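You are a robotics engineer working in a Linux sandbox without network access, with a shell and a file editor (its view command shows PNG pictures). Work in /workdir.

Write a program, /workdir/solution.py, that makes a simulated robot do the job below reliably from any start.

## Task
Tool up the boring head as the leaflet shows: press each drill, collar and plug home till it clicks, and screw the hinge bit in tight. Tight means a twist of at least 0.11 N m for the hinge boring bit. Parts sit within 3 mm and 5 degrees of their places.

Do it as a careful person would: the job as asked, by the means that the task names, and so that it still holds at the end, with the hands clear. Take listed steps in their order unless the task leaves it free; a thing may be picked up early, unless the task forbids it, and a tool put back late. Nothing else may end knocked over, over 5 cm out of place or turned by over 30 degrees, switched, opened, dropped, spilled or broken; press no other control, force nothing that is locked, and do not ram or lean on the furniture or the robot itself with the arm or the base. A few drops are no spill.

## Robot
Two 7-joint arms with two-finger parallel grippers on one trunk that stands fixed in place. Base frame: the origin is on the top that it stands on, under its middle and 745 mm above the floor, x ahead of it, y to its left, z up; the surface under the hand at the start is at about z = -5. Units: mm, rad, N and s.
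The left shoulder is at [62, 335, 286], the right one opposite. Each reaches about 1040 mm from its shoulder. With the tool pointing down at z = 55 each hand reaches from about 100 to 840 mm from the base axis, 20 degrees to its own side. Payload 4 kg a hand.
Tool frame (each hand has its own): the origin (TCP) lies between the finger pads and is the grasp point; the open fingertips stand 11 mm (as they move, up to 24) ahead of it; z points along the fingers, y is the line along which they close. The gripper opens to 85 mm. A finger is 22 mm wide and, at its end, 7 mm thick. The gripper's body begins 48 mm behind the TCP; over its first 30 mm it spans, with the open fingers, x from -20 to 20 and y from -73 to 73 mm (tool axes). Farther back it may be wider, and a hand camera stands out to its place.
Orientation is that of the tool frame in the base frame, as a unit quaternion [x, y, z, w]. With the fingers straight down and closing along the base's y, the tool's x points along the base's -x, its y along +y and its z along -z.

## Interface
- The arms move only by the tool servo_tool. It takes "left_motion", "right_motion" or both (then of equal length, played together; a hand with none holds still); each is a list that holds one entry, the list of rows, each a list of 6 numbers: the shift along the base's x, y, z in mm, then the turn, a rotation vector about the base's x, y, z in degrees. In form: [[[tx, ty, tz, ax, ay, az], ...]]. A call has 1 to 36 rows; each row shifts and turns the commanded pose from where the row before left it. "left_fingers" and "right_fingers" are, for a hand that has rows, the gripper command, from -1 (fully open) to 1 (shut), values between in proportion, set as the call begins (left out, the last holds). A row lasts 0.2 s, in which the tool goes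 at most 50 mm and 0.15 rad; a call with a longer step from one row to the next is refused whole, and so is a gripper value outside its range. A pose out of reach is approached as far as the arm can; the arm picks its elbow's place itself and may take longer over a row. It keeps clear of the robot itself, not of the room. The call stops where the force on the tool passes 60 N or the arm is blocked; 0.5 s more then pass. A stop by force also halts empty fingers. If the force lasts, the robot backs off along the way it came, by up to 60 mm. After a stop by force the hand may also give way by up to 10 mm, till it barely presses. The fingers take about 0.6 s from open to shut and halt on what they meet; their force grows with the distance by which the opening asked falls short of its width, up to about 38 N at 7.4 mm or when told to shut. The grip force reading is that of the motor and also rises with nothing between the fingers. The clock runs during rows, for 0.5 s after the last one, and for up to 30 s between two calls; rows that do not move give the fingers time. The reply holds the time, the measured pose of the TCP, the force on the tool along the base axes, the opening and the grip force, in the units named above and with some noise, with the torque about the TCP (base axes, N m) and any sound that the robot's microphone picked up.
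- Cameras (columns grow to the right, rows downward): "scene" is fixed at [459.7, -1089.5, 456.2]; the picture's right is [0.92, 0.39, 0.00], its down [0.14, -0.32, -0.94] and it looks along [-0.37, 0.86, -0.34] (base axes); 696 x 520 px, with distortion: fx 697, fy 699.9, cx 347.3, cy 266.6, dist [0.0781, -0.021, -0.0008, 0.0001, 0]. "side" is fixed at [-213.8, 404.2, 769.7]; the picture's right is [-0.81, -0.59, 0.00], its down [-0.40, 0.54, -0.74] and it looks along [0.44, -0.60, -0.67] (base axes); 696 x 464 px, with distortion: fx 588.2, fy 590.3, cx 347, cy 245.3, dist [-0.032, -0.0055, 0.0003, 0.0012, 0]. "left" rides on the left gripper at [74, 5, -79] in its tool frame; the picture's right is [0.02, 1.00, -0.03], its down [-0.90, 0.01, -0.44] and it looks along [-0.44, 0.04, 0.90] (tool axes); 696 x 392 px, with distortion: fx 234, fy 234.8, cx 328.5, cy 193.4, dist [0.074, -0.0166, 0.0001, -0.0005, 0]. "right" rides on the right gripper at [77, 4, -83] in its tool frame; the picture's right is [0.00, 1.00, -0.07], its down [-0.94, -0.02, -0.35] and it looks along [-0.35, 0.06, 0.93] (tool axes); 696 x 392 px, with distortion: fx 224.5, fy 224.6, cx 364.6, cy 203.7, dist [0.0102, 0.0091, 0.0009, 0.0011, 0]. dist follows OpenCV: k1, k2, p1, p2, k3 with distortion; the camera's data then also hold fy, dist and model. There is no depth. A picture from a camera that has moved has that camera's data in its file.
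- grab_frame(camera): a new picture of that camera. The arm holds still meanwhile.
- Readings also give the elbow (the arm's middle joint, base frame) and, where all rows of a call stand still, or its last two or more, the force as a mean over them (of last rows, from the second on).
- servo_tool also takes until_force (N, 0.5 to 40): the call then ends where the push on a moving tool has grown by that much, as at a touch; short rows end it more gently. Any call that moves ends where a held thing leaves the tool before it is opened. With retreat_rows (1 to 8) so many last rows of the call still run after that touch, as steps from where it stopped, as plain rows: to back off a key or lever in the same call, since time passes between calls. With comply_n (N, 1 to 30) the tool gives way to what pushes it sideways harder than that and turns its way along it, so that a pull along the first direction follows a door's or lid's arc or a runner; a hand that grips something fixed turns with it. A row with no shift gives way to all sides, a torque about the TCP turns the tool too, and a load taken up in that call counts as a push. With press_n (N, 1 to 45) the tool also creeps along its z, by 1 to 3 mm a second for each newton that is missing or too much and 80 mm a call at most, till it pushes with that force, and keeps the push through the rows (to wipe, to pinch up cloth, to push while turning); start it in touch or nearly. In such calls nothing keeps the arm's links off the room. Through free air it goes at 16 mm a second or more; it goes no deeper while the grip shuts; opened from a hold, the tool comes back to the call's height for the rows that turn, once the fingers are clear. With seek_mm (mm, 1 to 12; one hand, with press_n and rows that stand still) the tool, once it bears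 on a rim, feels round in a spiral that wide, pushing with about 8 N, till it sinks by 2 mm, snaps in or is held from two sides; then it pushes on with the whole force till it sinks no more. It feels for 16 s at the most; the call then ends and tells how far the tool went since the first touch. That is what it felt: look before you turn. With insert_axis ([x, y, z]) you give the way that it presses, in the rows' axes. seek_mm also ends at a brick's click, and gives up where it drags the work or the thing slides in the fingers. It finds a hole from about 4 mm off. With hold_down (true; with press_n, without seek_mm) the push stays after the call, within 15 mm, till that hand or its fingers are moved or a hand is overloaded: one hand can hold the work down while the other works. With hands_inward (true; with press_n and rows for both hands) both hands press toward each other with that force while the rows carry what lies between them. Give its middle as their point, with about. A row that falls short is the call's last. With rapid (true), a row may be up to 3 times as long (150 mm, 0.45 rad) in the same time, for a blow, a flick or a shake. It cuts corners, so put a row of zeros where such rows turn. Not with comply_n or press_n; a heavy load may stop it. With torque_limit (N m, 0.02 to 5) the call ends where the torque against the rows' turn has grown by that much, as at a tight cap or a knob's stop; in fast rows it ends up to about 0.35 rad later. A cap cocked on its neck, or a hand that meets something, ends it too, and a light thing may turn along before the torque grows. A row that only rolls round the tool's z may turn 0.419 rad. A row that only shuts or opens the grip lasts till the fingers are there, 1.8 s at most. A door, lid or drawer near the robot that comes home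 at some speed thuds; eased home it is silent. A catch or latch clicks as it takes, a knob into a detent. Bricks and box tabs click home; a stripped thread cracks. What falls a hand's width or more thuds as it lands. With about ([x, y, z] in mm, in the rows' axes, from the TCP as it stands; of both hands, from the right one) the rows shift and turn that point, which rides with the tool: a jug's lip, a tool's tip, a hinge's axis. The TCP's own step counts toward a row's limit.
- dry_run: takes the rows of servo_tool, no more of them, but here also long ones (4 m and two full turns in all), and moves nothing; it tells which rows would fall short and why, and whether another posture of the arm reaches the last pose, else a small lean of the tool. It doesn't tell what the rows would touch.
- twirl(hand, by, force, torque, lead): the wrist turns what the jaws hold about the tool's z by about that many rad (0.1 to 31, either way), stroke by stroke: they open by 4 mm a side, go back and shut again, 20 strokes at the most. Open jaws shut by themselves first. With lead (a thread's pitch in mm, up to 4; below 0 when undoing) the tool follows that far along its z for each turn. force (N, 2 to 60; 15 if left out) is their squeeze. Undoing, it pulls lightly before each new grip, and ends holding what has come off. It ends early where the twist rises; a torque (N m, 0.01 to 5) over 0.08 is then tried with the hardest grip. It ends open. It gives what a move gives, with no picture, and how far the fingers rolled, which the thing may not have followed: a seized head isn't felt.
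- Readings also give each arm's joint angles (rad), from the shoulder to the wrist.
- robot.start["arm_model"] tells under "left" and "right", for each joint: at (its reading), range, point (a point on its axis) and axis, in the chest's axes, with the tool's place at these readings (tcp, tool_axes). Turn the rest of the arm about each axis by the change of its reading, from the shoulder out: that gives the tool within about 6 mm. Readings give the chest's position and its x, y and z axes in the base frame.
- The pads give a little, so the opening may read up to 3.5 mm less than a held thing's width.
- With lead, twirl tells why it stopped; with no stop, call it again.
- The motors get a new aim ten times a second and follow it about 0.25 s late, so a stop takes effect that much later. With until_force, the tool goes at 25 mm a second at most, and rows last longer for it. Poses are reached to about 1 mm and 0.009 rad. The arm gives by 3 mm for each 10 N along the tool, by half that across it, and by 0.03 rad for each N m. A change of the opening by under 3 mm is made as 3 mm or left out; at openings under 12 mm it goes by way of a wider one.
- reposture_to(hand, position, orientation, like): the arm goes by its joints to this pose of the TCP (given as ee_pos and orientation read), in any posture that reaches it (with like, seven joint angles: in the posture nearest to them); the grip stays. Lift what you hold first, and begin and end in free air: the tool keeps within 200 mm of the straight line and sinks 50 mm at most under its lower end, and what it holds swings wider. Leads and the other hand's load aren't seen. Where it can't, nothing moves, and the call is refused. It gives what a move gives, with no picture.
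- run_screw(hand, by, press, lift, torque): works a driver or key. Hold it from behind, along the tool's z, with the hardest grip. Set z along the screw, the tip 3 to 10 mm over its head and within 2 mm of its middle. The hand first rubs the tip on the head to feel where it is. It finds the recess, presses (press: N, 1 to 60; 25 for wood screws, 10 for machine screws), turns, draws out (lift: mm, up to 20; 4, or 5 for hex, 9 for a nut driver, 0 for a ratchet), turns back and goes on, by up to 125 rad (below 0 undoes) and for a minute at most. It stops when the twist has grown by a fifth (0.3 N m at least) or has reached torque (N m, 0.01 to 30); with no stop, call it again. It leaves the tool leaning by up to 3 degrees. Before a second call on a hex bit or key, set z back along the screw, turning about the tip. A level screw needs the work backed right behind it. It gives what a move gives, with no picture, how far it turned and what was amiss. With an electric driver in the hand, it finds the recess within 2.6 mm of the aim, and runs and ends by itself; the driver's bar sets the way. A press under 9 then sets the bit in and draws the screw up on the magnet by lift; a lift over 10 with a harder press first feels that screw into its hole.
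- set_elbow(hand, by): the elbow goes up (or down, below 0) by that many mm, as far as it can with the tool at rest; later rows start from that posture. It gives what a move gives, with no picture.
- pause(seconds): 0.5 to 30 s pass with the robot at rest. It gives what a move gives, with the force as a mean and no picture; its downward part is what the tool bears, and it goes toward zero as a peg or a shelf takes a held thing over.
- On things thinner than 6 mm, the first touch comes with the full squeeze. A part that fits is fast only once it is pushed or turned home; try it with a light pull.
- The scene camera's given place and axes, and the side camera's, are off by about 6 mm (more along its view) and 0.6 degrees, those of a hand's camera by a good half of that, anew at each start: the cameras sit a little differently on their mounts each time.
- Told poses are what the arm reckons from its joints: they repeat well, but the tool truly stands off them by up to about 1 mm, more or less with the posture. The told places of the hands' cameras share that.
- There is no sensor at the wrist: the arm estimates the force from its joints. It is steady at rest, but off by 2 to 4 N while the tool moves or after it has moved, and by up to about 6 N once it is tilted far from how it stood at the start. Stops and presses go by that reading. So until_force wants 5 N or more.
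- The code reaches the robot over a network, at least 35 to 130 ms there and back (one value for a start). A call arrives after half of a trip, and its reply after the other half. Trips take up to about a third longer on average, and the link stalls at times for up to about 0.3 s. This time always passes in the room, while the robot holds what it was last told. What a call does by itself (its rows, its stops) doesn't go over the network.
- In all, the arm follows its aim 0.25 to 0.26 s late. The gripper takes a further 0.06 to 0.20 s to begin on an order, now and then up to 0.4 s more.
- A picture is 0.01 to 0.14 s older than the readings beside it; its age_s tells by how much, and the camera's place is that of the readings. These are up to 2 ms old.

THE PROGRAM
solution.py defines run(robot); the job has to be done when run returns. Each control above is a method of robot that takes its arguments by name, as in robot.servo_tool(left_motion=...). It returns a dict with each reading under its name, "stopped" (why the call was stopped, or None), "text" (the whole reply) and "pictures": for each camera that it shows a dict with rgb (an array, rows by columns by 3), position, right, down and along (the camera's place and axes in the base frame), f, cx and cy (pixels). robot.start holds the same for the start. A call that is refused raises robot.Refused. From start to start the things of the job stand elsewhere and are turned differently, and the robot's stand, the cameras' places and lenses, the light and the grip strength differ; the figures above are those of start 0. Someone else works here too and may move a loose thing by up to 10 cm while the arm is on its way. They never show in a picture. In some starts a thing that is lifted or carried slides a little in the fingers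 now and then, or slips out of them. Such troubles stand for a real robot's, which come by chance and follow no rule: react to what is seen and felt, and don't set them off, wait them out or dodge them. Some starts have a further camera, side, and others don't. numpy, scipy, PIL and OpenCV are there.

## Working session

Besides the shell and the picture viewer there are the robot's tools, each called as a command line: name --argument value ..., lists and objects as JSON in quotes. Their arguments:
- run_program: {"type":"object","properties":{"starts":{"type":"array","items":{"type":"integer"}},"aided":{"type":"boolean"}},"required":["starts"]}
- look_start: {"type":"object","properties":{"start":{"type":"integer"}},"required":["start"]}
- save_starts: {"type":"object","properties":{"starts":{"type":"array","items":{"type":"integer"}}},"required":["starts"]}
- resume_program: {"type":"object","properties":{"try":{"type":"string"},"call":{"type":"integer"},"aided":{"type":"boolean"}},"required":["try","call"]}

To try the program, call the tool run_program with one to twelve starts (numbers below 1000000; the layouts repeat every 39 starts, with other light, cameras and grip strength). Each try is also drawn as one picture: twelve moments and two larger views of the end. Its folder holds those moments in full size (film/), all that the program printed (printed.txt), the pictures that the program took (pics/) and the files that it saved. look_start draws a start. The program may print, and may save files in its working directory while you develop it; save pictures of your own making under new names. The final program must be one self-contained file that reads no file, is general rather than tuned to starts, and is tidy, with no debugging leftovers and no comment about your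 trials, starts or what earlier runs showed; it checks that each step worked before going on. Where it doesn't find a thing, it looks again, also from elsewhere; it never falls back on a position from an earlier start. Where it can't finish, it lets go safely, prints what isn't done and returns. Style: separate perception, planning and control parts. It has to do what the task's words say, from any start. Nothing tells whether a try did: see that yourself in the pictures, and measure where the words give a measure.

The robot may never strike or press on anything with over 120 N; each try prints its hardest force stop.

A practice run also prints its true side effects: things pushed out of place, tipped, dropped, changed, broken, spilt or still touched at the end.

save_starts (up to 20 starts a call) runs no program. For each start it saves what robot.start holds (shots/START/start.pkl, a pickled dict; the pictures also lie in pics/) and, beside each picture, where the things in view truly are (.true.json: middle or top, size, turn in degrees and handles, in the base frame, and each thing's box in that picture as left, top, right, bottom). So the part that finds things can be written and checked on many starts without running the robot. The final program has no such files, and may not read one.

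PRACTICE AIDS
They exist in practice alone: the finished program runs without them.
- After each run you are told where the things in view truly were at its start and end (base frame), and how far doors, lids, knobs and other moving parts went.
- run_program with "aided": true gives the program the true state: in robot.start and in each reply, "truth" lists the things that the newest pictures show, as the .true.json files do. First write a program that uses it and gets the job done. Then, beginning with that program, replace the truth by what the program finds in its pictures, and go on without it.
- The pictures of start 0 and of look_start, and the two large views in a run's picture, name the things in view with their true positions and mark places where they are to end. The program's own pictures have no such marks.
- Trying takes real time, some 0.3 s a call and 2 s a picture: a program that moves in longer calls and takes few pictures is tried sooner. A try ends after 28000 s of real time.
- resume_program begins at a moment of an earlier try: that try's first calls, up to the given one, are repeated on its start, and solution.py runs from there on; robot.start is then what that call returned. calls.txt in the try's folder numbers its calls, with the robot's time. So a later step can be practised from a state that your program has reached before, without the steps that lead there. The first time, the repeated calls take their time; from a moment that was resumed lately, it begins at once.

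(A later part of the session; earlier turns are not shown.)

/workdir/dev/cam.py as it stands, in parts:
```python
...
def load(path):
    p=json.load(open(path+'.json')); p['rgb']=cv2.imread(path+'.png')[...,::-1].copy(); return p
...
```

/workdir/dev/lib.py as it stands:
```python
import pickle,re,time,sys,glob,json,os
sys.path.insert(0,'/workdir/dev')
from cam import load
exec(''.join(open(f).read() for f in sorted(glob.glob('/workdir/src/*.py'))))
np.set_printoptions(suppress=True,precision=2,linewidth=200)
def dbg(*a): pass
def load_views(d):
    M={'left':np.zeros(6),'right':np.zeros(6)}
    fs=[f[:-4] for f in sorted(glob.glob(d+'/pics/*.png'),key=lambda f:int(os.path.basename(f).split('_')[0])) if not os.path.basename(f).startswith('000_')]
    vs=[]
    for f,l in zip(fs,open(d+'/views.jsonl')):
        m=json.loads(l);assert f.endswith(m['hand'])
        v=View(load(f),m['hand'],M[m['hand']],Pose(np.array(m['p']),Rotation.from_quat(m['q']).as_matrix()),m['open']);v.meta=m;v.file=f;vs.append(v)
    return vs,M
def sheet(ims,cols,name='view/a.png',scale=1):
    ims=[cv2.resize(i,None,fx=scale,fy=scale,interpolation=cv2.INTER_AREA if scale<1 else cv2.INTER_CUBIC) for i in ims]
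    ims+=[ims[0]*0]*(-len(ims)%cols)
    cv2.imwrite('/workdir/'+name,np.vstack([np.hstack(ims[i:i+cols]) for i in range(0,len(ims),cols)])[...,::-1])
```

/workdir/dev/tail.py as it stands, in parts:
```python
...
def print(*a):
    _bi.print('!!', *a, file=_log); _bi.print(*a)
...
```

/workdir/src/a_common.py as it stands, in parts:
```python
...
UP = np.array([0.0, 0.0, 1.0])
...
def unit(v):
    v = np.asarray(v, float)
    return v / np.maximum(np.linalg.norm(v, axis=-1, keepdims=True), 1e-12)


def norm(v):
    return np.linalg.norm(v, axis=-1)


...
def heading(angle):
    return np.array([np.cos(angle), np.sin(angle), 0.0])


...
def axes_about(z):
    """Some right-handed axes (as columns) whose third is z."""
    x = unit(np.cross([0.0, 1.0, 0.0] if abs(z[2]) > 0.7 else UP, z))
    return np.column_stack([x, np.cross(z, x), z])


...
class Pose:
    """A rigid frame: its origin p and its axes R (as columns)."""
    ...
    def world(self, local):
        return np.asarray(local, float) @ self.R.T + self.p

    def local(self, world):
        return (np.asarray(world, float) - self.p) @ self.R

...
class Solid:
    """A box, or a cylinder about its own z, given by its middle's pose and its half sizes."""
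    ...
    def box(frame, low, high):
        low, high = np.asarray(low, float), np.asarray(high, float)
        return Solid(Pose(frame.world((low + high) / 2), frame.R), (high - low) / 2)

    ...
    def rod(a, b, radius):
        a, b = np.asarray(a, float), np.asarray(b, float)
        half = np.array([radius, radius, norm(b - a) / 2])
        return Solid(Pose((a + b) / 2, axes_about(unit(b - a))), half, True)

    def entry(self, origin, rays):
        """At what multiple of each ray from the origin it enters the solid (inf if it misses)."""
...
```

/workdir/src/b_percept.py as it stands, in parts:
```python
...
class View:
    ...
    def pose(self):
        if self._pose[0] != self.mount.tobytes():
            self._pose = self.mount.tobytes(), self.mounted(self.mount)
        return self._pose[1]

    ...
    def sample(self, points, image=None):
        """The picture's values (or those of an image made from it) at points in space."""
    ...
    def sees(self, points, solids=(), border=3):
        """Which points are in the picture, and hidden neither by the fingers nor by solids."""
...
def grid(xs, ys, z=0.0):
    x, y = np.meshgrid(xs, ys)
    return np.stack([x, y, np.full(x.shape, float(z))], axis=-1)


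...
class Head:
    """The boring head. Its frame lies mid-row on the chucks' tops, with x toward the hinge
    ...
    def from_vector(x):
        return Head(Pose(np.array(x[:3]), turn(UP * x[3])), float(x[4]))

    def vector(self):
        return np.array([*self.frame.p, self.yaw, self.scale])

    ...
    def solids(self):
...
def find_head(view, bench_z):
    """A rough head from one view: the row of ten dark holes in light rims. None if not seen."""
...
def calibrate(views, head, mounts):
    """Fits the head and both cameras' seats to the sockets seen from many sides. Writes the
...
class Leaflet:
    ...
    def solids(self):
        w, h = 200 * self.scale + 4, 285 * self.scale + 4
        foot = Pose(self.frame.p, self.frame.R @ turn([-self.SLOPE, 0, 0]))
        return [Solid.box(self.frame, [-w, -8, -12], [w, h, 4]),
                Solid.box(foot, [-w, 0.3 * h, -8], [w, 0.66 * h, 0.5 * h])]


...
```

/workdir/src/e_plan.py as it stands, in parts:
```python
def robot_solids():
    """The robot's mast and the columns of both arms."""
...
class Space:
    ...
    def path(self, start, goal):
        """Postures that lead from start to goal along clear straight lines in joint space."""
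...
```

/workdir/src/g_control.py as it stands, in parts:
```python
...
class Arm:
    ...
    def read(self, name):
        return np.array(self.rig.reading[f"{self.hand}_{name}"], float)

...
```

run_program --starts '[0,1,4,5,10,18,24,28]' --aided true

```text
start 0: the program ran to its end; ended at 272 s after 153 calls; force stops 0; side effects: none; picture: runs/010_start0/film.png
truly, at the start (base frame, mm): thin black drill middle [208.0, 168.0, 39.0], turned -93.0 degrees; thin orange drill middle [165.0, -584.0, 39.0], turned -93.0 degrees; thin black drill middle [231.0, -485.0, 39.0], turned -93.0 degrees; thin orange drill middle [266.0, 113.0, 39.0], turned -93.0 degrees; thin black drill middle [269.0, 164.0, 39.0], turned -93.0 degrees; thick black drill middle [202.0, 64.0, 39.0], turned -93.0 degrees; thick orange drill middle [168.0, -533.0, 39.0], turned -93.0 degrees; countersink collar middle [214.0, -534.0, 28.0], turned -101.0 degrees; countersink collar middle [195.0, -571.0, 28.0], turned -102.0 degrees; blanking plug middle [349.0, -3.0, 4.0], turned 99.0 degrees; blanking plug middle [124.0, -207.0, 4.0], turned -131.0 degrees; hinge boring bit middle [332.0, 129.0, 7.0], turned 106.0 degrees; boring head leaflet middle [490.0, -139.0, 132.0], turned -97.0 degrees
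truly, at the end (base frame, mm): thin black drill middle [208.0, 168.0, 39.0], turned -93.0 degrees; thin orange drill middle [165.0, -584.0, 39.0], turned -93.0 degrees; thin black drill middle [231.0, -485.0, 39.0], turned -93.0 degrees; thin orange drill middle [266.0, 113.0, 39.0], turned -93.0 degrees; thin black drill middle [269.0, 164.0, 39.0], turned -93.0 degrees; thick black drill middle [202.0, 64.0, 39.0], turned -93.0 degrees; thick orange drill middle [168.0, -533.0, 39.0], turned -93.0 degrees; countersink collar middle [214.0, -534.0, 28.0], turned -101.0 degrees; countersink collar middle [195.0, -571.0, 28.0], turned -102.0 degrees; blanking plug middle [349.0, -3.0, 4.0], turned 99.0 degrees; blanking plug middle [124.0, -207.0, 4.0], turned -131.0 degrees; hinge boring bit middle [332.0, 129.0, 7.0], turned 106.0 degrees; boring head leaflet middle [490.0, -139.0, 132.0], turned -97.0 degrees
[ 211.56 -211.77   80.82   -1.63    0.94] 0.072 25

start 1: the program ran to its end; ended at 284 s after 150 calls; force stops 0; side effects: none; picture: runs/010_start1/film.png
truly, at the start (base frame, mm): thin black drill middle [97.0, 128.0, 40.0], turned -83.0 degrees; thin orange drill middle [190.0, -618.0, 40.0], turned -83.0 degrees; thin black drill middle [156.0, 136.0, 40.0], turned -83.0 degrees; thin orange drill middle [184.0, -567.0, 40.0], turned -83.0 degrees; thin black drill middle [162.0, 85.0, 40.0], turned -83.0 degrees; thick black drill middle [110.0, 27.0, 40.0], turned -83.0 degrees; thick orange drill middle [236.0, -509.0, 40.0], turned -83.0 degrees; countersink collar middle [233.0, -578.0, 29.0], turned 115.0 degrees; countersink collar middle [233.0, -620.0, 29.0], turned -84.0 degrees; blanking plug middle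 [164.0, -65.0, 15.0], turned -179.0 degrees; blanking plug middle [238.0, -207.0, 6.0], turned 99.0 degrees; hinge boring bit middle [101.0, 194.0, 9.0], turned 128.0 degrees; boring head leaflet middle [414.0, -101.0, 124.0], turned -79.0 degrees
truly, at the end (base frame, mm): thin black drill middle [97.0, 128.0, 40.0], turned -83.0 degrees; thin orange drill middle [190.0, -618.0, 40.0], turned -83.0 degrees; thin black drill middle [156.0, 136.0, 40.0], turned -83.0 degrees; thin orange drill middle [184.0, -567.0, 40.0], turned -83.0 degrees; thin black drill middle [162.0, 85.0, 40.0], turned -83.0 degrees; thick black drill middle [110.0, 27.0, 40.0], turned -83.0 degrees; thick orange drill middle [236.0, -509.0, 40.0], turned -83.0 degrees; countersink collar middle [233.0, -578.0, 29.0], turned 115.0 degrees; countersink collar middle [233.0, -620.0, 29.0], turned -84.0 degrees; blanking plug middle [164.0, -65.0, 15.0], turned -179.0 degrees; blanking plug middle [238.0, -207.0, 6.0], turned 99.0 degrees; hinge boring bit middle [101.0, 194.0, 9.0], turned 128.0 degrees; boring head leaflet middle [414.0, -101.0, 124.0], turned -79.0 degrees
[ 168.15 -243.25   81.03   -1.45    0.92] 0.06 25

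start 4: the program ran to its end; ended at 356 s after 191 calls; force stops 0; side effects: none; picture: runs/010_start4/film.png
truly, at the start (base frame, mm): thin black drill middle [434.0, -396.0, 40.0], turned -53.0 degrees; thin orange drill middle [402.0, -352.0, 40.0], turned -53.0 degrees; thin black drill middle [-20.0, 213.0, 40.0], turned -53.0 degrees; thin orange drill middle [31.0, 252.0, 40.0], turned -53.0 degrees; thin black drill middle [420.0, -270.0, 40.0], turned -53.0 degrees; thick black drill middle [46.0, 125.0, 40.0], turned -53.0 degrees; thick orange drill middle [64.0, 208.0, 40.0], turned -53.0 degrees; countersink collar middle [449.0, -331.0, 28.0], turned -103.0 degrees; countersink collar middle [367.0, -298.0, 28.0], turned 116.0 degrees; blanking plug middle [8.0, 96.0, 3.0], turned -6.0 degrees; blanking plug middle [536.0, -382.0, 3.0], turned -132.0 degrees; hinge boring bit middle [-60.0, 246.0, 16.0], turned 138.0 degrees; boring head leaflet middle [380.0, 122.0, 121.0], turned -52.0 degrees
truly, at the end (base frame, mm): thin black drill middle [434.0, -396.0, 40.0], turned -53.0 degrees; thin orange drill middle [402.0, -352.0, 40.0], turned -53.0 degrees; thin black drill middle [-20.0, 213.0, 40.0], turned -53.0 degrees; thin orange drill middle [31.0, 252.0, 40.0], turned -53.0 degrees; thin black drill middle [420.0, -270.0, 40.0], turned -53.0 degrees; thick black drill middle [46.0, 125.0, 40.0], turned -53.0 degrees; thick orange drill middle [64.0, 208.0, 40.0], turned -53.0 degrees; countersink collar middle [449.0, -331.0, 28.0], turned -103.0 degrees; countersink collar middle [367.0, -298.0, 28.0], turned 116.0 degrees; blanking plug middle [8.0, 96.0, 3.0], turned -6.0 degrees; blanking plug middle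 [536.0, -382.0, 3.0], turned -132.0 degrees; hinge boring bit middle [-60.0, 246.0, 16.0], turned 138.0 degrees
[230.3  -76.27  83.7   -0.93   1.  ] 0.075 25

start 5: the program ran to its end; ended at 264 s after 160 calls; force stops 0; side effects: none; picture: runs/010_start5/film.png
truly, at the start (base frame, mm): thin black drill middle [244.0, -557.0, 36.0], turned -85.0 degrees; thin orange drill middle [185.0, 144.0, 36.0], turned -85.0 degrees; thin black drill middle [248.0, -610.0, 36.0], turned -85.0 degrees; thin orange drill middle [246.0, 149.0, 36.0], turned -85.0 degrees; thin black drill middle [194.0, 38.0, 36.0], turned -85.0 degrees; thick black drill middle [301.0, -498.0, 36.0], turned -85.0 degrees; thick orange drill middle [251.0, 96.0, 36.0], turned -85.0 degrees; countersink collar middle [387.0, -530.0, 0.0], turned -65.0 degrees; countersink collar middle [299.0, -589.0, 25.0], turned -2.0 degrees; blanking plug middle [346.0, -259.0, 0.0], turned -75.0 degrees; blanking plug middle [375.0, -204.0, 0.0], turned -3.0 degrees; hinge boring bit middle [110.0, -133.0, 3.0], turned 136.0 degrees; boring head leaflet middle [544.0, -312.0, 134.0], turned -84.0 degrees
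truly, at the end (base frame, mm): thin black drill middle [244.0, -557.0, 36.0], turned -85.0 degrees; thin orange drill middle [185.0, 144.0, 36.0], turned -85.0 degrees; thin black drill middle [248.0, -610.0, 36.0], turned -85.0 degrees; thin orange drill middle [246.0, 149.0, 36.0], turned -85.0 degrees; thin black drill middle [194.0, 38.0, 36.0], turned -85.0 degrees; thick black drill middle [301.0, -498.0, 36.0], turned -85.0 degrees; thick orange drill middle [251.0, 96.0, 36.0], turned -85.0 degrees; countersink collar middle [387.0, -530.0, 0.0], turned -65.0 degrees; countersink collar middle [299.0, -589.0, 25.0], turned -2.0 degrees; blanking plug middle [346.0, -259.0, 0.0], turned -75.0 degrees; blanking plug middle [375.0, -204.0, 0.0], turned -3.0 degrees; hinge boring bit middle [110.0, -133.0, 3.0], turned 136.0 degrees
[ 242.21 -233.07   78.32   -1.49    0.97] 0.084 25

start 10: the program ran to its end; ended at 240 s after 140 calls; force stops 0; side effects: none; picture: runs/010_start10/film.png
truly, at the start (base frame, mm): thin black drill middle [128.0, 50.0, 42.0], turned -77.0 degrees; thin orange drill middle [259.0, -531.0, 42.0], turned -77.0 degrees; thin black drill middle [165.0, 170.0, 42.0], turned -77.0 degrees; thin orange drill middle [104.0, 156.0, 42.0], turned -77.0 degrees; thin black drill middle [308.0, -464.0, 42.0], turned -77.0 degrees; thick black drill middle [177.0, 117.0, 42.0], turned -77.0 degrees; thick orange drill middle [271.0, -584.0, 42.0], turned -77.0 degrees; countersink collar middle [273.0, -488.0, 31.0], turned 89.0 degrees; countersink collar middle [316.0, -566.0, 31.0], turned -59.0 degrees; blanking plug middle [81.0, 6.0, 5.0], turned 120.0 degrees; blanking plug middle [150.0, -439.0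, 5.0], turned 86.0 degrees; boring head leaflet middle [517.0, -245.0, 134.0], turned -81.0 degrees
truly, at the end (base frame, mm): thin black drill middle [128.0, 50.0, 42.0], turned -77.0 degrees; thin orange drill middle [259.0, -531.0, 42.0], turned -77.0 degrees; thin black drill middle [165.0, 170.0, 42.0], turned -77.0 degrees; thin orange drill middle [104.0, 156.0, 42.0], turned -77.0 degrees; thin black drill middle [308.0, -464.0, 42.0], turned -77.0 degrees; thick black drill middle [177.0, 117.0, 42.0], turned -77.0 degrees; thick orange drill middle [271.0, -584.0, 42.0], turned -77.0 degrees; countersink collar middle [273.0, -488.0, 31.0], turned 89.0 degrees; countersink collar middle [316.0, -566.0, 31.0], turned -59.0 degrees; blanking plug middle [81.0, 6.0, 5.0], turned 120.0 degrees; blanking plug middle [150.0, -439.0, 5.0], turned 86.0 degrees; hinge boring bit middle [136.0, -234.0, 9.0], turned -69.0 degrees
[ 213.41 -209.78   85.04   -1.35    0.99] 0.072 25
no way to look at [81.  6.  5.]
no way to look at [81.  6.  5.]
no way to look at [81.  6.  5.]

start 18: the program ran to its end; ended at 269 s after 156 calls; force stops 0; side effects: none; picture: runs/010_start18/film.png
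truly, at the start (base frame, mm): thin black drill middle [263.0, 115.0, 41.0], turned -94.0 degrees; thin orange drill middle [208.0, -638.0, 41.0], turned -94.0 degrees; thin black drill middle [320.0, 58.0, 41.0], turned -94.0 degrees; thin orange drill middle [255.0, 10.0, 41.0], turned -94.0 degrees; thin black drill middle [324.0, 111.0, 41.0], turned -94.0 degrees; thick black drill middle [277.0, -538.0, 41.0], turned -94.0 degrees; thick orange drill middle [212.0, -586.0, 41.0], turned -94.0 degrees; countersink collar middle [255.0, -584.0, 30.0], turned -106.0 degrees; countersink collar middle [264.0, -643.0, 30.0], turned -97.0 degrees; blanking plug middle [155.0, -92.0, 5.0], turned 9.0 degrees; blanking plug middle [144.0, -492.0, 5.0], turned 76.0 degrees; hinge boring bit middle [203.0, -72.0, 10.0], turned 147.0 degrees; boring head leaflet middle [508.0, -232.0, 131.0], turned -84.0 degrees
truly, at the end (base frame, mm): thin black drill middle [263.0, 115.0, 41.0], turned -94.0 degrees; thin orange drill middle [208.0, -638.0, 41.0], turned -94.0 degrees; thin black drill middle [320.0, 58.0, 41.0], turned -94.0 degrees; thin orange drill middle [255.0, 10.0, 41.0], turned -94.0 degrees; thin black drill middle [324.0, 111.0, 41.0], turned -94.0 degrees; thick black drill middle [277.0, -538.0, 41.0], turned -94.0 degrees; thick orange drill middle [212.0, -586.0, 41.0], turned -94.0 degrees; countersink collar middle [255.0, -584.0, 30.0], turned -106.0 degrees; countersink collar middle [264.0, -643.0, 30.0], turned -97.0 degrees; blanking plug middle [155.0, -92.0, 5.0], turned 9.0 degrees; blanking plug middle [144.0, -492.0, 5.0], turned 76.0 degrees; hinge boring bit middle [203.0, -72.0, 10.0], turned 147.0 degrees; boring head leaflet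 middle [508.0, -232.0, 131.0], turned -84.0 degrees
[ 260.57 -264.85   83.68   -1.64    0.95] 0.075 25

start 24: the program ran to its end; ended at 314 s after 160 calls; force stops 0; side effects: none; picture: runs/010_start24/film.png
truly, at the start (base frame, mm): thin black drill middle [208.0, -520.0, 37.0], turned -86.0 degrees; thin orange drill middle [225.0, 185.0, 37.0], turned -86.0 degrees; thin black drill middle [164.0, 181.0, 37.0], turned -86.0 degrees; thin orange drill middle [228.0, 133.0, 37.0], turned -86.0 degrees; thin black drill middle [171.0, 77.0, 37.0], turned -86.0 degrees; thick black drill middle [266.0, -464.0, 37.0], turned -86.0 degrees; thick orange drill middle [212.0, -572.0, 37.0], turned -86.0 degrees; countersink collar middle [281.0, -520.0, 26.0], turned 10.0 degrees; countersink collar middle [242.0, -562.0, 26.0], turned -178.0 degrees; blanking plug middle [266.0, 178.0, 2.0], turned -130.0 degrees; blanking plug middle [325.0, -393.0, 2.0], turned -94.0 degrees; hinge boring bit middle [269.0, -150.0, 10.0], turned 6.0 degrees; boring head leaflet middle [470.0, -111.0, 132.0], turned -96.0 degrees
truly, at the end (base frame, mm): thin black drill middle [208.0, -520.0, 37.0], turned -86.0 degrees; thin orange drill middle [225.0, 185.0, 37.0], turned -86.0 degrees; thin black drill middle [164.0, 181.0, 37.0], turned -86.0 degrees; thin orange drill middle [228.0, 133.0, 37.0], turned -86.0 degrees; thin black drill middle [171.0, 77.0, 37.0], turned -86.0 degrees; thick black drill middle [266.0, -464.0, 37.0], turned -86.0 degrees; thick orange drill middle [212.0, -572.0, 37.0], turned -86.0 degrees; countersink collar middle [281.0, -520.0, 26.0], turned 10.0 degrees; countersink collar middle [242.0, -562.0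, 26.0], turned -178.0 degrees; blanking plug middle [266.0, 178.0, 2.0], turned -130.0 degrees; blanking plug middle [325.0, -393.0, 2.0], turned -94.0 degrees; hinge boring bit middle [269.0, -150.0, 10.0], turned 6.0 degrees; boring head leaflet middle [470.0, -111.0, 132.0], turned -96.0 degrees
[ 212.74 -195.58   78.92   -1.51    0.95] 0.078 25

start 28: the program ran to its end; ended at 310 s after 168 calls; force stops 0; side effects: none; picture: runs/010_start28/film.png
truly, at the start (base frame, mm): thin black drill middle [56.0, 80.0, 41.0], turned -54.0 degrees; thin orange drill middle [75.0, 160.0, 41.0], turned -54.0 degrees; thin black drill middle [440.0, -445.0, 41.0], turned -54.0 degrees; thin orange drill middle [43.0, 203.0, 41.0], turned -54.0 degrees; thin black drill middle [-7.0, 166.0, 41.0], turned -54.0 degrees; thick black drill middle [409.0, -402.0, 41.0], turned -54.0 degrees; thick orange drill middle [427.0, -322.0, 41.0], turned -54.0 degrees; countersink collar middle [454.0, -353.0, 29.0], turned -178.0 degrees; countersink collar middle [495.0, -400.0, 29.0], turned 41.0 degrees; blanking plug middle [12.0, 237.0, 5.0], turned -47.0 degrees; blanking plug middle [313.0, -60.0, 5.0], turned 174.0 degrees; hinge boring bit middle [-36.0, 126.0, 18.0], turned -175.0 degrees; boring head leaflet middle [502.0, 52.0, 125.0], turned -45.0 degrees
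truly, at the end (base frame, mm): thin black drill middle [56.0, 80.0, 41.0], turned -54.0 degrees; thin orange drill middle [75.0, 160.0, 41.0], turned -54.0 degrees; thin black drill middle [440.0, -445.0, 41.0], turned -54.0 degrees; thin orange drill middle [43.0, 203.0, 41.0], turned -54.0 degrees; thin black drill middle [-7.0, 166.0, 41.0], turned -54.0 degrees; thick black drill middle [409.0, -402.0, 41.0], turned -54.0 degrees; thick orange drill middle [427.0, -322.0, 41.0], turned -54.0 degrees; countersink collar middle [454.0, -353.0, 29.0], turned -178.0 degrees; countersink collar middle [495.0, -400.0, 29.0], turned 41.0 degrees; blanking plug middle [12.0, 237.0, 5.0], turned -47.0 degrees; blanking plug middle [313.0, -60.0, 5.0], turned 174.0 degrees; hinge boring bit middle [-36.0, 126.0, 18.0], turned -175.0 degrees
reposture_to was refused: it found no way there; nothing moved
[ 238.44 -125.77   83.91   -0.94    0.97] 0.092 24
```

```bash
cd /workdir && cat >> dev/lib.py <<'EOF'
def truths(vs):
    seen={}
    for v in vs:
        for t in v.meta['truth'] or []:
            if not any(t['name']==u['name'] and norm(np.subtract(t['centre'],u['centre']))<8 for u in seen.values()): seen[len(seen)]=t
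    return list(seen.values())
def session(d):
    """views, head (calibrated; cached)"""
    vs,M=load_views(d)
    f=d+'/cal.pkl'
    if not os.path.exists(f):
        H=next(h for h in (find_head(v,-5.) for v in vs) if h)
        H,e=calibrate(vs[:25],H,M); pickle.dump((H.vector(),M),open(f,'wb'))
    x,m=pickle.load(open(f,'rb'))
    for h in M: M[h][:]=m[h]
    return vs,Head.from_vector(x)
def crop(v,p,half,n=160):
    """picture of a ball of radius half around p, resampled upright"""
    z=unit(p-v.pose.p);x=unit(np.cross(v.pose.R[:,1],z));y=np.cross(z,x)
    g=grid(np.linspace(-half,half,n),np.linspace(-half,half,n))
    return v.sample(p+g[...,:1]*x+g[...,1:2]*y).astype(np.uint8)
EOF
cat > dev/t.py <<'EOF'
exec(open('dev/lib.py').read())
ims=[]
for s in (0,1,4,5,18,24,28):
    vs,H=session(f'runs/010_start{s}')
    T=truths(vs)
    for nm in ('hinge','blank'):
        t=[t for t in T if t['name'].startswith(nm)][0];p=np.array(t['centre'],float)
        near=sorted([v for v in vs if v.sees(p[None])[0]],key=lambda v:norm(v.pose.p-p))[:3]
        ims+=[crop(v,p,38 if nm=='hinge' else 24) for v in near]
    print(s,H.scale,H.bench_z,[(t['name'][:3],t['size'],t['tilt'],t['foot_top_z']) for t in T if t['name'][:3] in('hin','bla')][:3])
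sheet(ims,6)
EOF
python3 dev/t.py
```

```text
0 0.941161162125064 -5.771406895009221 [('bla', [19.0, 19.0, 25.0], 90, [-5.0, 13.0]), ('bla', [19.0, 19.0, 25.0], 90, [-5.0, 13.0]), ('hin', [33.0, 33.0, 46.0], 72, [-16.0, 30.0])]
1 0.9218900211678192 -3.788869267274592 [('bla', [18.0, 18.0, 25.0], 90, [6.0, 24.0]), ('bla', [18.0, 18.0, 25.0], 90, [-4.0, 15.0]), ('hin', [32.0, 32.0, 45.0], 72, [-14.0, 31.0])]
4 0.996924198321605 -8.020299069257604 [('bla', [20.0, 20.0, 27.0], 90, [-7.0, 13.0]), ('bla', [20.0, 20.0, 27.0], 90, [-7.0, 13.0]), ('hin', [35.0, 35.0, 49.0], 108, [-11.0, 44.0])]
5 0.9673128080792089 -10.676316169509604 [('bla', [19.0, 19.0, 26.0], 90, [-10.0, 10.0]), ('bla', [19.0, 19.0, 26.0], 90, [-10.0, 10.0]), ('hin', [34.0, 34.0, 47.0], 72, [-24.0, 30.0])]
18 0.9548939129309295 -4.173269103079804 [('bla', [19.0, 19.0, 26.0], 90, [-4.0, 15.0]), ('bla', [19.0, 19.0, 26.0], 90, [-4.0, 15.0]), ('hin', [33.0, 33.0, 47.0], 63, [-16.0, 36.0])]
24 0.946049399532491 -8.119635129312542 [('bla', [19.0, 19.0, 26.0], 90, [-8.0, 11.0]), ('bla', [19.0, 19.0, 26.0], 90, [-8.0, 11.0]), ('hin', [33.0, 33.0, 46.0], 92, [-8.0, 28.0])]
28 0.9745011448500274 -5.7395537500304386 [('bla', [20.0, 20.0, 26.0], 90, [-5.0, 14.0]), ('bla', [20.0, 20.0, 26.0], 90, [-5.0, 14.0]), ('hin', [34.0, 34.0, 48.0], 107, [-11.0, 47.0])]
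```

View /workdir/view/a.png

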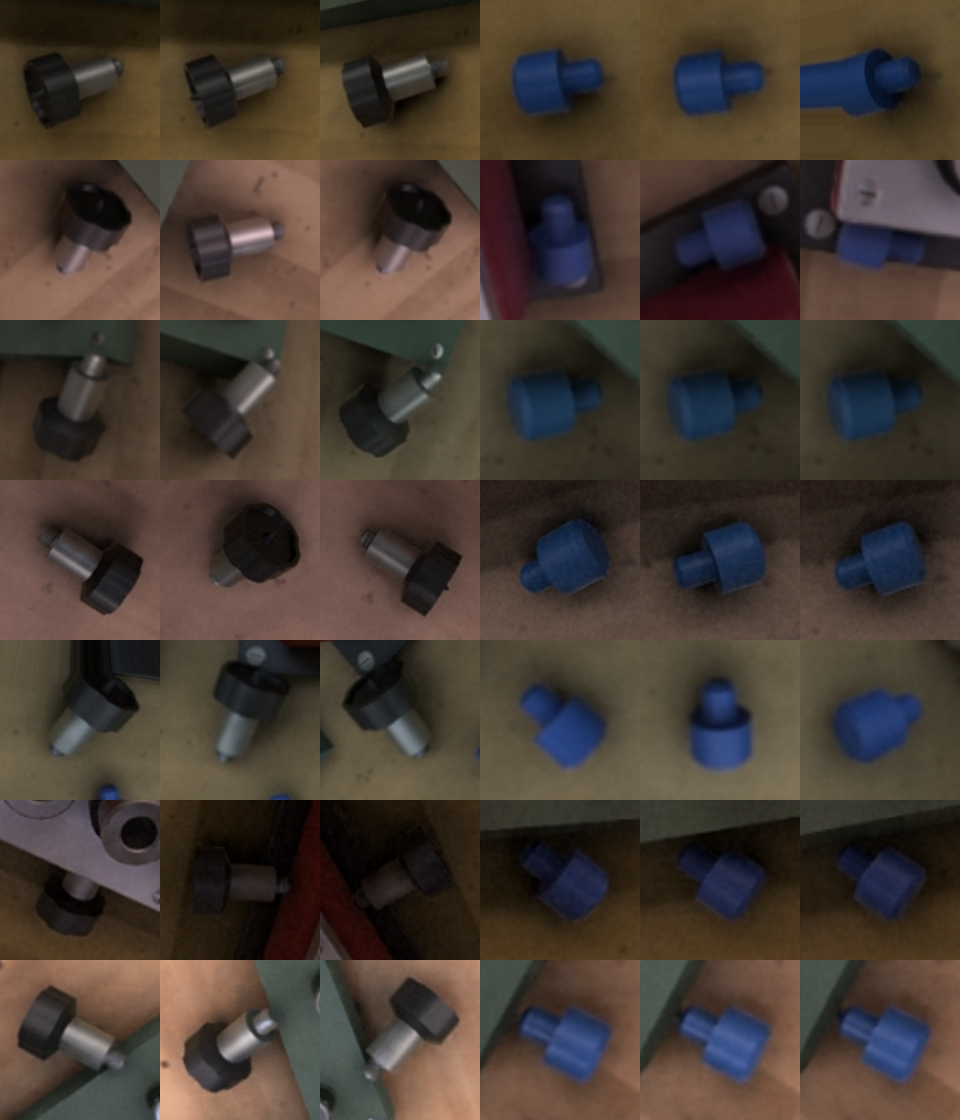

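```bash
cd /workdir && cat > dev/t.py <<'EOF'
exec(open('dev/lib.py').read())
import warnings; warnings.simplefilter('ignore')
ims=[]
for s in (0,1,4,5,10,18,24,28):
    vs,H=session(f'runs/010_start{s}')
    for u in (-325,325):
        g=H.frame.world(grid(u+np.arange(-105,105,0.8),-np.arange(-80,80,0.8),-66*H.scale))
        st=[]
        for v in vs:
            if norm(v.pose.p-g.mean((0,1)))>380: continue
            c=v.sample(g);m=v.sees(g,H.solids()+robot_solids())
            if m.mean()<0.3: continue
            c=c/np.median(c[m].mean(-1))*80;c[~m]=np.nan;st.append(c)
        im=np.clip(np.nan_to_num(np.nanmedian(st,0)),0,255).astype(np.uint8)
        for x,y in [(a,b) for a in(-55,0,55) for b in(-32,32)]+[(a,b) for a in(-85,85) for b in(-60,60)]:
            cv2.drawMarker(im,(round((105+x*H.scale)/0.8),round((80-y*H.scale)/0.8)),(255,0,0),0,5)
        ims.append(im)
sheet(ims,4)
EOF
python3 dev/t.py
```

```text
(no output)
```

View /workdir/view/a.png

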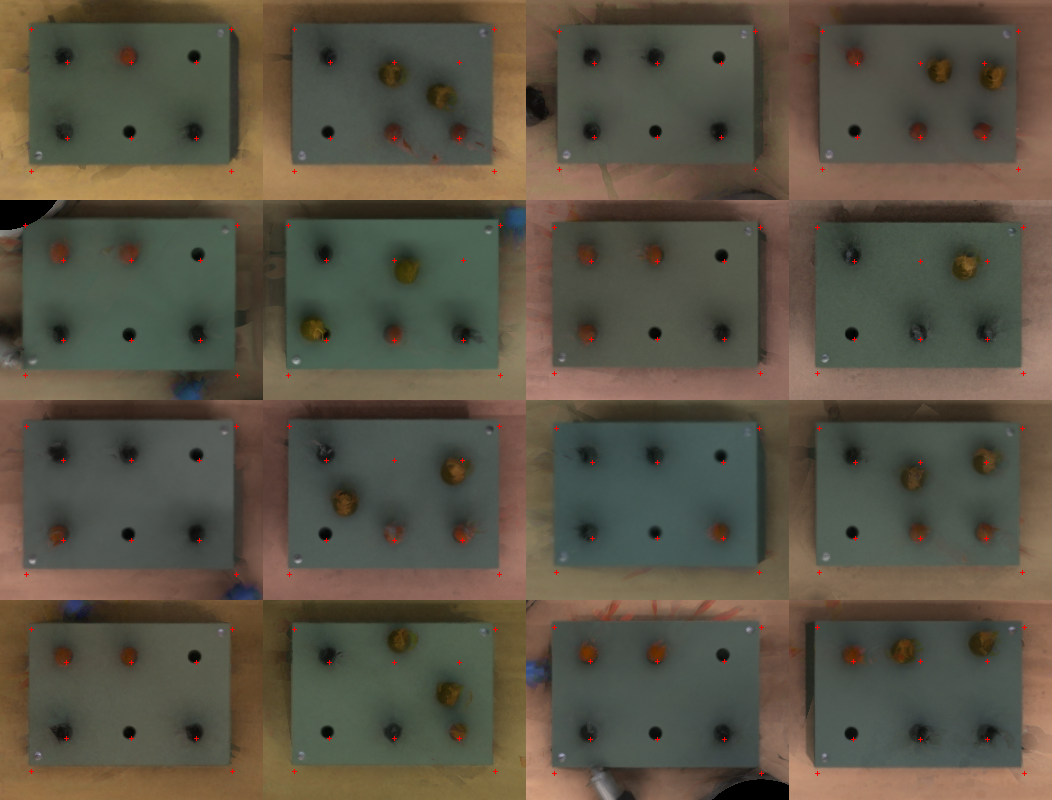

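```bash
cd /workdir && cat > src/c_parts.py <<'EOF'
class Shape:
    """A turned part as sections (from z, to z, radius, radius, material) along its axis;
    z = 0 is the face that it sits on once it is fitted."""
    ANGLES = np.radians(np.arange(0, 181, 5))

    def __init__(self, sections, scale):
        self.sections = np.array([s[:4] for s in sections], float) * scale
        self.materials = [s[4] for s in sections]
        self.foot, self.top = self.sections[0, 0], self.sections[-1, 1]
        self.middle = (self.foot + self.top) / 2
        self.radius = self.sections[:, 2:].max()
        self._trace_edges()

    def radius_at(self, z):
        return np.interp(z, self.sections[:, :2].ravel(), self.sections[:, 2:].ravel(), 0, 0)

    def _trace_edges(self):
        """Points and tangents of all edges, and how much each shows from each angle to the axis."""
        points, tangents = [], []
        for z0, z1, r0, r1 in self.sections:
            count = int((z1 - z0) / 2.5) + 1
            for share in (np.arange(count) + 0.5) / count:
                points += [[side * (r0 + share * (r1 - r0)), 0, z0 + share * (z1 - z0)] for side in (-1, 1)]
                tangents += [np.array([side * (r1 - r0), 0, z1 - z0]) / count for side in (-1, 1)]
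        for z in np.unique(self.sections[:, :2]):
            r = self.radius_at([z - 0.01, z + 0.01]).max()
            count = 2 * int(r) + 2
            for angle in (np.arange(count) + 0.5) * 2 * np.pi / count:
                points.append(r * heading(angle) + z * UP)
                tangents.append(heading(angle + np.pi / 2) * 2 * np.pi * r / count)
        points, tangents = np.array(points), np.array(tangents)
        codes = np.array([self.materials.index(m) + 1 for m in self.materials])
        depths = np.arange(self.top - self.foot, self.foot - self.top, -0.5)
        weights = []
        for angle in self.ANGLES:
            toward = np.array([0, np.sin(angle), np.cos(angle)])
            across = np.cross(tangents, toward)
            probes = (points + [[[-0.5]], [[0.5]]] * unit(across))[:, :, None] + depths[:, None] * toward
            inside = np.hypot(probes[..., 0], probes[..., 1]) < self.radius_at(probes[..., 2])
            first, hit = inside.argmax(axis=2), inside.any(axis=2)
            z = np.take_along_axis(probes[..., 2], first[..., None], axis=2)[..., 0]
            seen = hit * codes[np.searchsorted(self.sections[:-1, 1], z)]
            hidden = (hit & (depths[first] > 1.0)).all(axis=0)
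            weights.append(norm(across) * ~hidden * np.where(seen[0] != seen[1], 1.0, 0.3))
        self.points, self.tangents, self.weights = (np.float32(a) for a in (points, unit(tangents), weights))


def drill_sections(flute, colour):
    return [(-18, 0, 5, 5, "steel"), (0, 4, 7.5, 7.5, "steel"), (4, 16, 8, 8, colour),
            (16, 20, 7.5, 7.5, "steel"), (20, 62, flute, flute, colour)]


SECTIONS = {
    "thick black drill": drill_sections(4.0, "black"), "thin black drill": drill_sections(2.5, "black"),
    "thick orange drill": drill_sections(4.0, "orange"), "thin orange drill": drill_sections(2.5, "orange"),
    "plug": [(-12, 0, 5, 5, "blue"), (0, 15, 10, 10, "blue")],
    "collar": [(0, 11, 10, 10, "brass"), (11, 19, 10, 5.25, "brass")],
    "hinge bit": [(-8, 0, 5, 5, "steel"), (0, 25, 9, 9, "steel"), (25, 39, 17.5, 17.5, "black")]}


@dataclass(eq=False)
class Part:
    """A part with the place of its seating face and the direction of its axis."""
    name: str
    shape: Shape
    p: np.ndarray
    axis: np.ndarray
    score: float = 0.0

    @property
    def centre(self):
        return self.at(self.shape.middle)

    def at(self, z):
        return self.p + z * self.axis

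    def vector(self):
        return np.concatenate([self.centre, self.axis])

    def solids(self):
        return [Solid.rod(self.at(z0), self.at(z1), max(r0, r1)) for z0, z1, r0, r1 in self.shape.sections]


def tones(rgb):
    """Log brightness, red against blue, and green against both."""
    mix = np.float32([[1 / 3, 1.2, -0.9], [1 / 3, 0, 1.8], [1 / 3, -1.2, -0.9]])
    return np.log(np.float32(rgb) + 10) @ mix


class Patch:
    """The piece of a view around one place, as a field of edges. Each edge is stored by twice
    its angle, so that it does not matter which of its sides is the darker one."""

    def __init__(self, view, centre, half, solids):
        self.eye = Pose(view.pose.p, axes_about(unit(centre - view.pose.p)))
        distance = norm(centre - view.pose.p)
        self.step = 0.6 * distance / view.focal[0]
        self.zoom, self.n = distance / self.step, 2 * int(half / self.step / 2)
        span = np.arange(-self.n, self.n + 1) * self.step
        points = self.eye.world(grid(span, span, distance))
        self.tones = cv2.GaussianBlur(tones(view.sample(points)), (0, 0), 1.1)
        clear = view.sees(points[::2, ::2], border=2).astype(np.float32)
        self.clear = cv2.erode(cv2.resize(clear, points.shape[:2]), np.ones((5, 5)))
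        self.solids = [s for s in solids if (s.entry(self.eye.p, points[::8, ::8] - self.eye.p) < 1 + 25 / distance).any()]
        depth = np.full(clear.shape, 9.0)
        for solid in self.solids:
            depth = np.minimum(depth, solid.entry(self.eye.p, points[::2, ::2] - self.eye.p))
        self.depth = cv2.erode(cv2.resize(np.float32(depth * distance), points.shape[:2]), np.ones((3, 3)))
        gy, gx = np.gradient(self.tones, axis=(0, 1))
        energy = (gx * gx + gy * gy).sum(axis=-1)
        floor = 5 * np.median(energy) + 1e-4
        strength = self.clear / (0.5 * energy + cv2.GaussianBlur(energy, (0, 0), 3.0) + floor)
        self.edges = np.dstack([(gy * gy - gx * gx).sum(axis=-1), -2 * (gx * gy).sum(axis=-1)]) * strength[..., None]
        self.spread(0)

    def spread(self, blur):
        edges = cv2.GaussianBlur(self.edges, (0, 0), blur / self.step) if blur else self.edges
        self.field = np.float32(np.dstack([edges, self.clear, self.depth]))

    def read(self, image, local):
        pixels = np.float32(local[..., :2] * (self.zoom / local[..., 2:]) + self.n)
        return cv2.remap(image, pixels, None, cv2.INTER_LINEAR)

    def support(self, local, tangents):
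        """How well edges run along the tangents at the points (in eye axes), and which are in sight."""
        a, b, clear, depth = np.moveaxis(self.read(self.field, local), -1, 0)
        x, y = tangents[..., 0], tangents[..., 1]
        front = local[..., 2] < depth + 2
        return front * (a * (x * x - y * y) + 2 * b * x * y) / (x * x + y * y + 1e-6), front * clear

    def frames(self, shape, xs):
        """The origins and axes, in eye axes, of a shape at poses xs, each with its y toward the eye."""
        centre, axis = self.eye.local(xs[:, :3]), xs[:, 3:] @ self.eye.R
        side = unit(np.cross(axis, centre) + 1e-9)
        axes = np.stack([side, np.cross(axis, side), axis], axis=1)
        angle = np.arccos(np.clip(-(axis * unit(centre)).sum(axis=1), -1, 1))
        return np.float32(centre - shape.middle * axis)[:, None], np.float32(axes), angle

    def outline(self, shape, xs):
        """The supported and the visible length of a shape's edges at poses xs (middle and axis)."""
        origin, axes, angle = self.frames(shape, xs)
        weights = shape.weights[np.rint(angle / shape.ANGLES[1]).astype(int)]
        value, seen = self.support(origin + shape.points @ axes, shape.tangents @ axes)
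        return (weights * value).sum(axis=1), (weights * seen).sum(axis=1)


def climb(patches, score, xs, freedom, blurs, tidy=lambda xs: xs):
    """A random search for the best-scoring vector, on ever sharper edges."""
    rng = np.random.default_rng(0)
    for blur in blurs:
        for patch in patches:
            patch.spread(blur)
        keep = 3 + int(6 * blur)
        for size in np.array([1.0, 0.7, 0.5, 0.35] + [0.2, 0.12, 0.08] * (blur == 0)) * (0.6 + blur):
            best = xs[np.argsort(-score(xs))[:keep]]
            tries = np.repeat(best, 90 // len(best), axis=0)
            xs = np.vstack([best, tidy(tries + rng.normal(size=tries.shape) * freedom * size)])
    values = score(xs)
    return xs[values.argmax()], float(values.max())


FREE, LEVEL, UPRIGHT = np.ones(6), np.array([1, 1, 0, 1, 1, 0]), np.array([1, 1, 0, 0, 0, 0])


def outline_score(patches, shape, xs):
    found, seen = np.sum([patch.outline(shape, xs) for patch in patches], axis=0)
    return found / (seen + 15.0 * len(patches))


def fit_part(patches, name, shape, seeds, freedom, blurs=(2.2, 1.0, 0)):
    """The pose near the seeds at which a part's outline lies best on the edges."""
    lever = np.repeat([1, 2 / (shape.top - shape.foot)], 3)
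    x, score = climb(patches, lambda xs: outline_score(patches, shape, xs), np.reshape(seeds, (-1, 6)), freedom * lever,
                     blurs, lambda xs: np.hstack([xs[:, :3], unit(xs[:, 3:])]))
    return Part(name, shape, x[:3] - shape.middle * x[3:], x[3:], score)


def patches_at(views, centre, half, solids, most=5):
    """Patches from the views that show a place best and from different sides."""
    probes = centre + 8 * np.array([heading(a) for a in np.arange(5) * 1.257])
    merits = np.array([view.sees(probes, solids, 8).mean() ** 2 * view.focal[0] / norm(view.pose.p - centre) for view in views])
    sides = unit([view.pose.p - centre for view in views])
    patches = []
    while len(patches) < most and merits.max() > 0.15:
        best = merits.argmax()
        patches.append(Patch(views[best], centre, half, solids))
        merits *= np.clip(0.5 + norm(sides - sides[best]), 0, 1)
        merits[best] = 0
    return patches


EOF
cat >> dev/lib.py <<'EOF'
NAMES={'blanking plug':'plug','countersink collar':'collar','hinge boring bit':'hinge bit'}
def pshow(patch,part=None,n=130):
    inv=np.linalg.inv(np.float32([[1 / 3, 1.2, -0.9], [1 / 3, 0, 1.8], [1 / 3, -1.2, -0.9]]))
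    im=np.exp(patch.tones@inv)-10; im=np.clip(im*min(3,110/np.median(im)),0,255)*(0.6+0.4*patch.clear[...,None])
    k=n/len(im);im=cv2.resize(im.astype(np.uint8),(n,n))
    if part:
        o,ax,an=patch.frames(part.shape,part.vector()[None]);L=(o+part.shape.points@ax)[0];w=part.shape.weights[int(round(an[0]/part.shape.ANGLES[1]))]
        px=(L[:,:2]*patch.zoom/L[:,2:]+patch.n+0.5)*k-0.5
        for (x,y),ww in zip(px,w):
            if ww>0 and 0<=x<n-1 and 0<=y<n-1: im[int(round(y)),int(round(x))]=(255,255,0) if ww>1 else (255,0,255)
    return im
EOF
cat > dev/t.py <<'EOF'
exec(open('dev/lib.py').read())
ims=[];data=[]
for s in (0,1,4,5,18,24,28):
    vs,H=session(f'runs/010_start{s}');sc=H.scale
    sol=H.solids()+robot_solids()+[Solid.box(H.frame,[u-85*sc,5-60*sc,-92*sc],[u+85*sc,5+60*sc,-66*sc]) for u in(-326,324)]
    for t in truths(vs):
        if t['name'] not in NAMES: continue
        nm=NAMES[t['name']];t0=time.time();sh=Shape(SECTIONS[nm],sc);t1=time.time();c=np.array(t['centre'],float)
        P=patches_at(vs,c,45,sol);t2=time.time()
        seeds=[[*c+[3,-2,0],*unit(heading(a)+UP*(0.3 if nm[0]=='h' else 0))] for a in np.arange(16)*np.pi/8]+[[*c+[3,2,0],0,0,1]]
        f=fit_part(P,nm,sh,seeds,FREE)
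        print(s,nm,len(P),round(f.score,2),(f.centre-c).round(1),round(np.degrees(np.arccos(f.axis[2])),1),t['tilt'],np.diff([t0,t1,t2,time.time()]))
        data.append((s,sc,f,P))
        if nm!='collar' or t['tilt']: ims+=[pshow(p,f) for p in P[:2]]
sheet(ims,8)
pickle.dump(data,open('dev/fits.pkl','wb'))
EOF
python3 dev/t.py
```

```text
0 collar 5 0.61 [-0.1  0.1  0.7] 1.5 0 [0.01 0.13 0.03]
0 collar 5 0.56 [-0.4 -0.6 -5.6] 173.0 0 [0.01 0.11 0.03]
0 plug 5 0.57 [0.1 0.4 0.1] 93.6 90 [0.01 0.14 0.03]
0 plug 5 0.52 [-0.2 -0.4 -0.1] 91.1 90 [0.01 0.13 0.03]
0 hinge bit 5 0.56 [0.4 0.1 0.2] 72.8 72 [0.04 0.17 0.05]
1 collar 5 0.7 [-0.1  0.2 -6.5] 178.7 0 [0.01 0.12 0.03]
1 collar 5 0.64 [-0.6  0.4  1.2] 3.1 0 [0.01 0.11 0.03]
1 plug 5 0.43 [-0.7 -0.1 -0.2] 91.4 90 [0.01 0.12 0.03]
1 plug 5 0.48 [ 0.4  0.8 -0.3] 90.6 90 [0.01 0.12 0.03]
1 hinge bit 5 0.49 [ 0.5 -0.6 -0.3] 73.1 72 [0.04 0.11 0.05]
4 collar 5 0.65 [-0.4  0.7  0.6] 0.7 0 [0.01 0.14 0.03]
4 collar 5 0.63 [-0.1  0.6  0.7] 0.3 0 [0.01 0.12 0.03]
4 plug 5 0.51 [-0.6 -0.2  0.3] 92.4 90 [0.01 0.12 0.04]
4 plug 5 0.54 [ 0.1 -0.2 -0.4] 90.6 90 [0.01 0.14 0.03]
4 hinge bit 5 0.42 [-0.   0.1  0.9] 108.6 108 [0.04 0.14 0.04]
5 collar 5 0.49 [ 0.4 -2.2 -3.8] 163.1 90 [0.01 0.16 0.03]
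5 collar 5 0.57 [-0.9  0.2 -7. ] 177.7 0 [0.01 0.14 0.03]
5 plug 5 0.46 [ 1.1 -1.2 -1.1] 91.0 90 [0.01 0.17 0.04]
5 plug 5 0.5 [ 1.2 -0.3 -1.3] 91.9 90 [0.01 0.17 0.04]
5 hinge bit 5 0.45 [ 0.4 -1.2 -0.1] 74.7 72 [0.04 0.16 0.05]
18 collar 5 0.58 [-0.3  0.1  0.6] 1.3 0 [0.01 0.15 0.03]
18 collar 5 0.67 [-0.7  1.  -6.7] 177.5 0 [0.02 0.14 0.05]
18 plug 5 0.52 [0.5 0.3 0.7] 89.3 90 [0.02 0.14 0.03]
18 plug 5 0.52 [-0.6  0.7 -0.1] 90.2 90 [0.01 0.2  0.04]
18 hinge bit 5 0.46 [ 0.1 -0.2  0.9] 64.4 63 [0.04 0.15 0.05]
24 collar 5 0.63 [-0.5 -0.3  1.2] 1.4 0 [0.01 0.12 0.03]
24 collar 5 0.6 [-0.8  0.6  0.5] 1.5 0 [0.01 0.11 0.03]
24 plug 5 0.51 [-1.7 -0.6  0.4] 90.5 90 [0.01 0.13 0.03]
24 plug 5 0.54 [-0.1  0.1 -0.4] 91.6 90 [0.01 0.12 0.03]
24 hinge bit 5 0.42 [-0.7  1.1  0.2] 92.1 92 [0.04 0.13 0.05]
28 collar 5 0.59 [-0.3 -0.4  1. ] 0.3 0 [0.01 0.13 0.03]
28 collar 5 0.61 [ 0.6 -0.9 -5.2] 171.3 0 [0.01 0.12 0.03]
28 plug 5 0.57 [-0.3 -0.7 -0.9] 91.8 90 [0.01 0.13 0.04]
28 plug 5 0.54 [-0.5 -0.7 -0.7] 90.0 90 [0.01 0.16 0.03]
28 hinge bit 5 0.35 [ 0.3 -0.7 -1.8] 94.1 107 [0.04 0.14 0.05]
```

View /workdir/view/a.png

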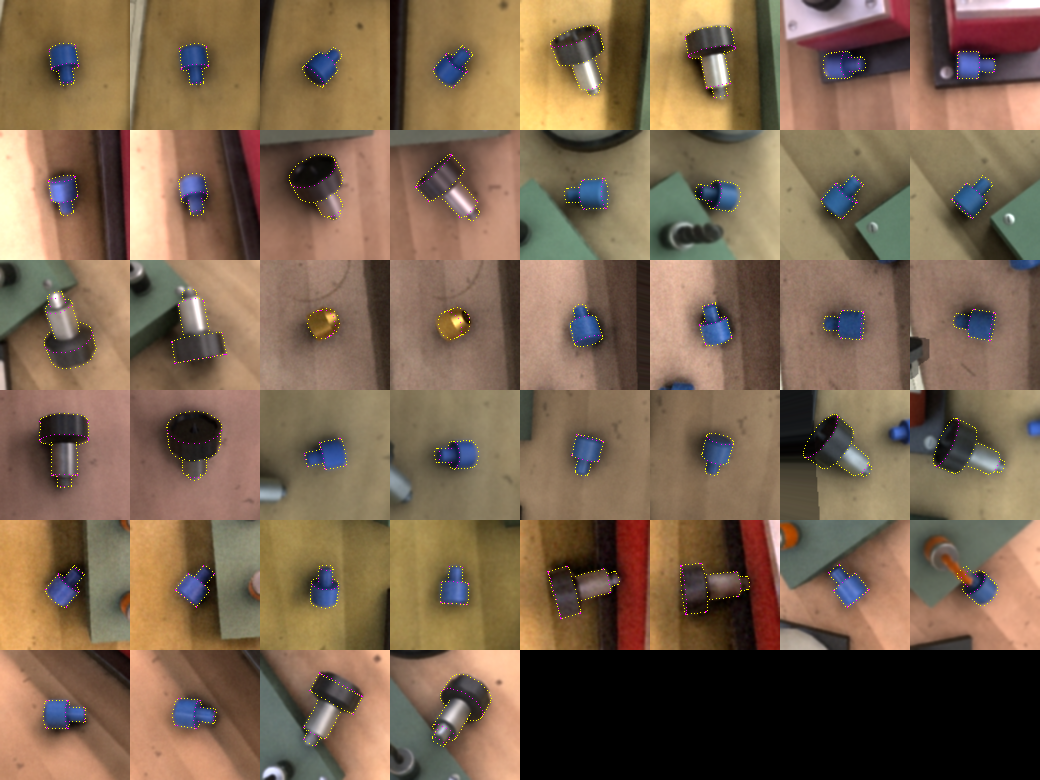

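```bash
cd /workdir && cat > dev/t.py <<'EOF'
exec(open('dev/lib.py').read())
data=pickle.load(open('dev/fits.pkl','rb'))
def opt(nm,make,x,steps):
    D=[d for d in data if d[2].name==nm and (nm!='collar' or d[2].axis[2]>0.9)]
    x=np.array(x,float)
    for it in range(4):
        D=[(s,sc,fit_part(P,nm,Shape(make(x),sc),f.vector(),FREE,(1,0) if it==0 else (0,)),P) for s,sc,f,P in D]
        def val(x):
            sh=Shape(make(x),1.0);t=0
            for s,sc,f,P in D:
                h=copy.copy(sh);h.points=sh.points*np.float32(sc);h.middle=sh.middle*sc
                t+=outline_score(P,h,np.r_[f.at(h.middle),f.axis][None])[0]
            return t/len(D)
        for i in range(len(x)):
            o=np.arange(-4,5)*0.3;v=[val(x+np.eye(len(x))[i]*d) for d in o];x[i]+=o[np.argmax(ndimage.gaussian_filter1d(v,1,mode='nearest'))]
    print(nm,x,val(x));return D
A=opt('plug',lambda x:[(x[0],0,x[1],x[1],'b'),(0,x[2],x[3],x[3],'b')],[-12,5,15,10],0)
B=opt('hinge bit',lambda x:[(x[0],0,x[1],x[1],'s'),(0,x[2],x[3],x[3],'s'),(x[2],x[4],x[5],x[5],'b')],[-8,5,25,9,39,17.5],0)
C=opt('collar',lambda x:[(0,x[0],x[1],x[1],'b'),(x[0],x[2],x[1],x[3],'b')],[11,10,19,5.25],0)
ims=[]
for D in (A,B,C):
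    acc=[]
    for s,sc,f,P in D:
        for p in P:
            o,ax,an=p.frames(f.shape,f.vector()[None])
            if abs(an[0]-np.pi/2)<(0.25 if D is not C else 1.1):
                g=grid(np.arange(-22,22,.125),np.arange(46,-16,-.125));L=np.float32(np.stack([g[...,0],0*g[...,0],g[...,1]],-1)*sc)@ax[0]+o[0]
                t=p.read(p.tones,L);acc.append(t-np.median(t,(0,1)))
    inv=np.linalg.inv(np.float32([[1 / 3, 1.2, -0.9], [1 / 3, 0, 1.8], [1 / 3, -1.2, -0.9]]))
    im=np.clip(np.exp(np.mean(acc,0)@inv)*130,0,255).astype(np.uint8);print(len(acc))
    im[8::40,::3]=(255,0,0);im[::3,16::40]=(255,0,0);im[368]=(0,255,0);ims.append(im)
sheet(ims,3)
EOF
python3 dev/t.py
```

```text
plug [-10.8   5.   14.1   9.7] 0.5655659
hinge bit [-7.7  4.4 25.3  9.  39.3 16.9] 0.5006145
collar [11.6  10.   18.7   4.65] 0.6417925
27
13
23
```

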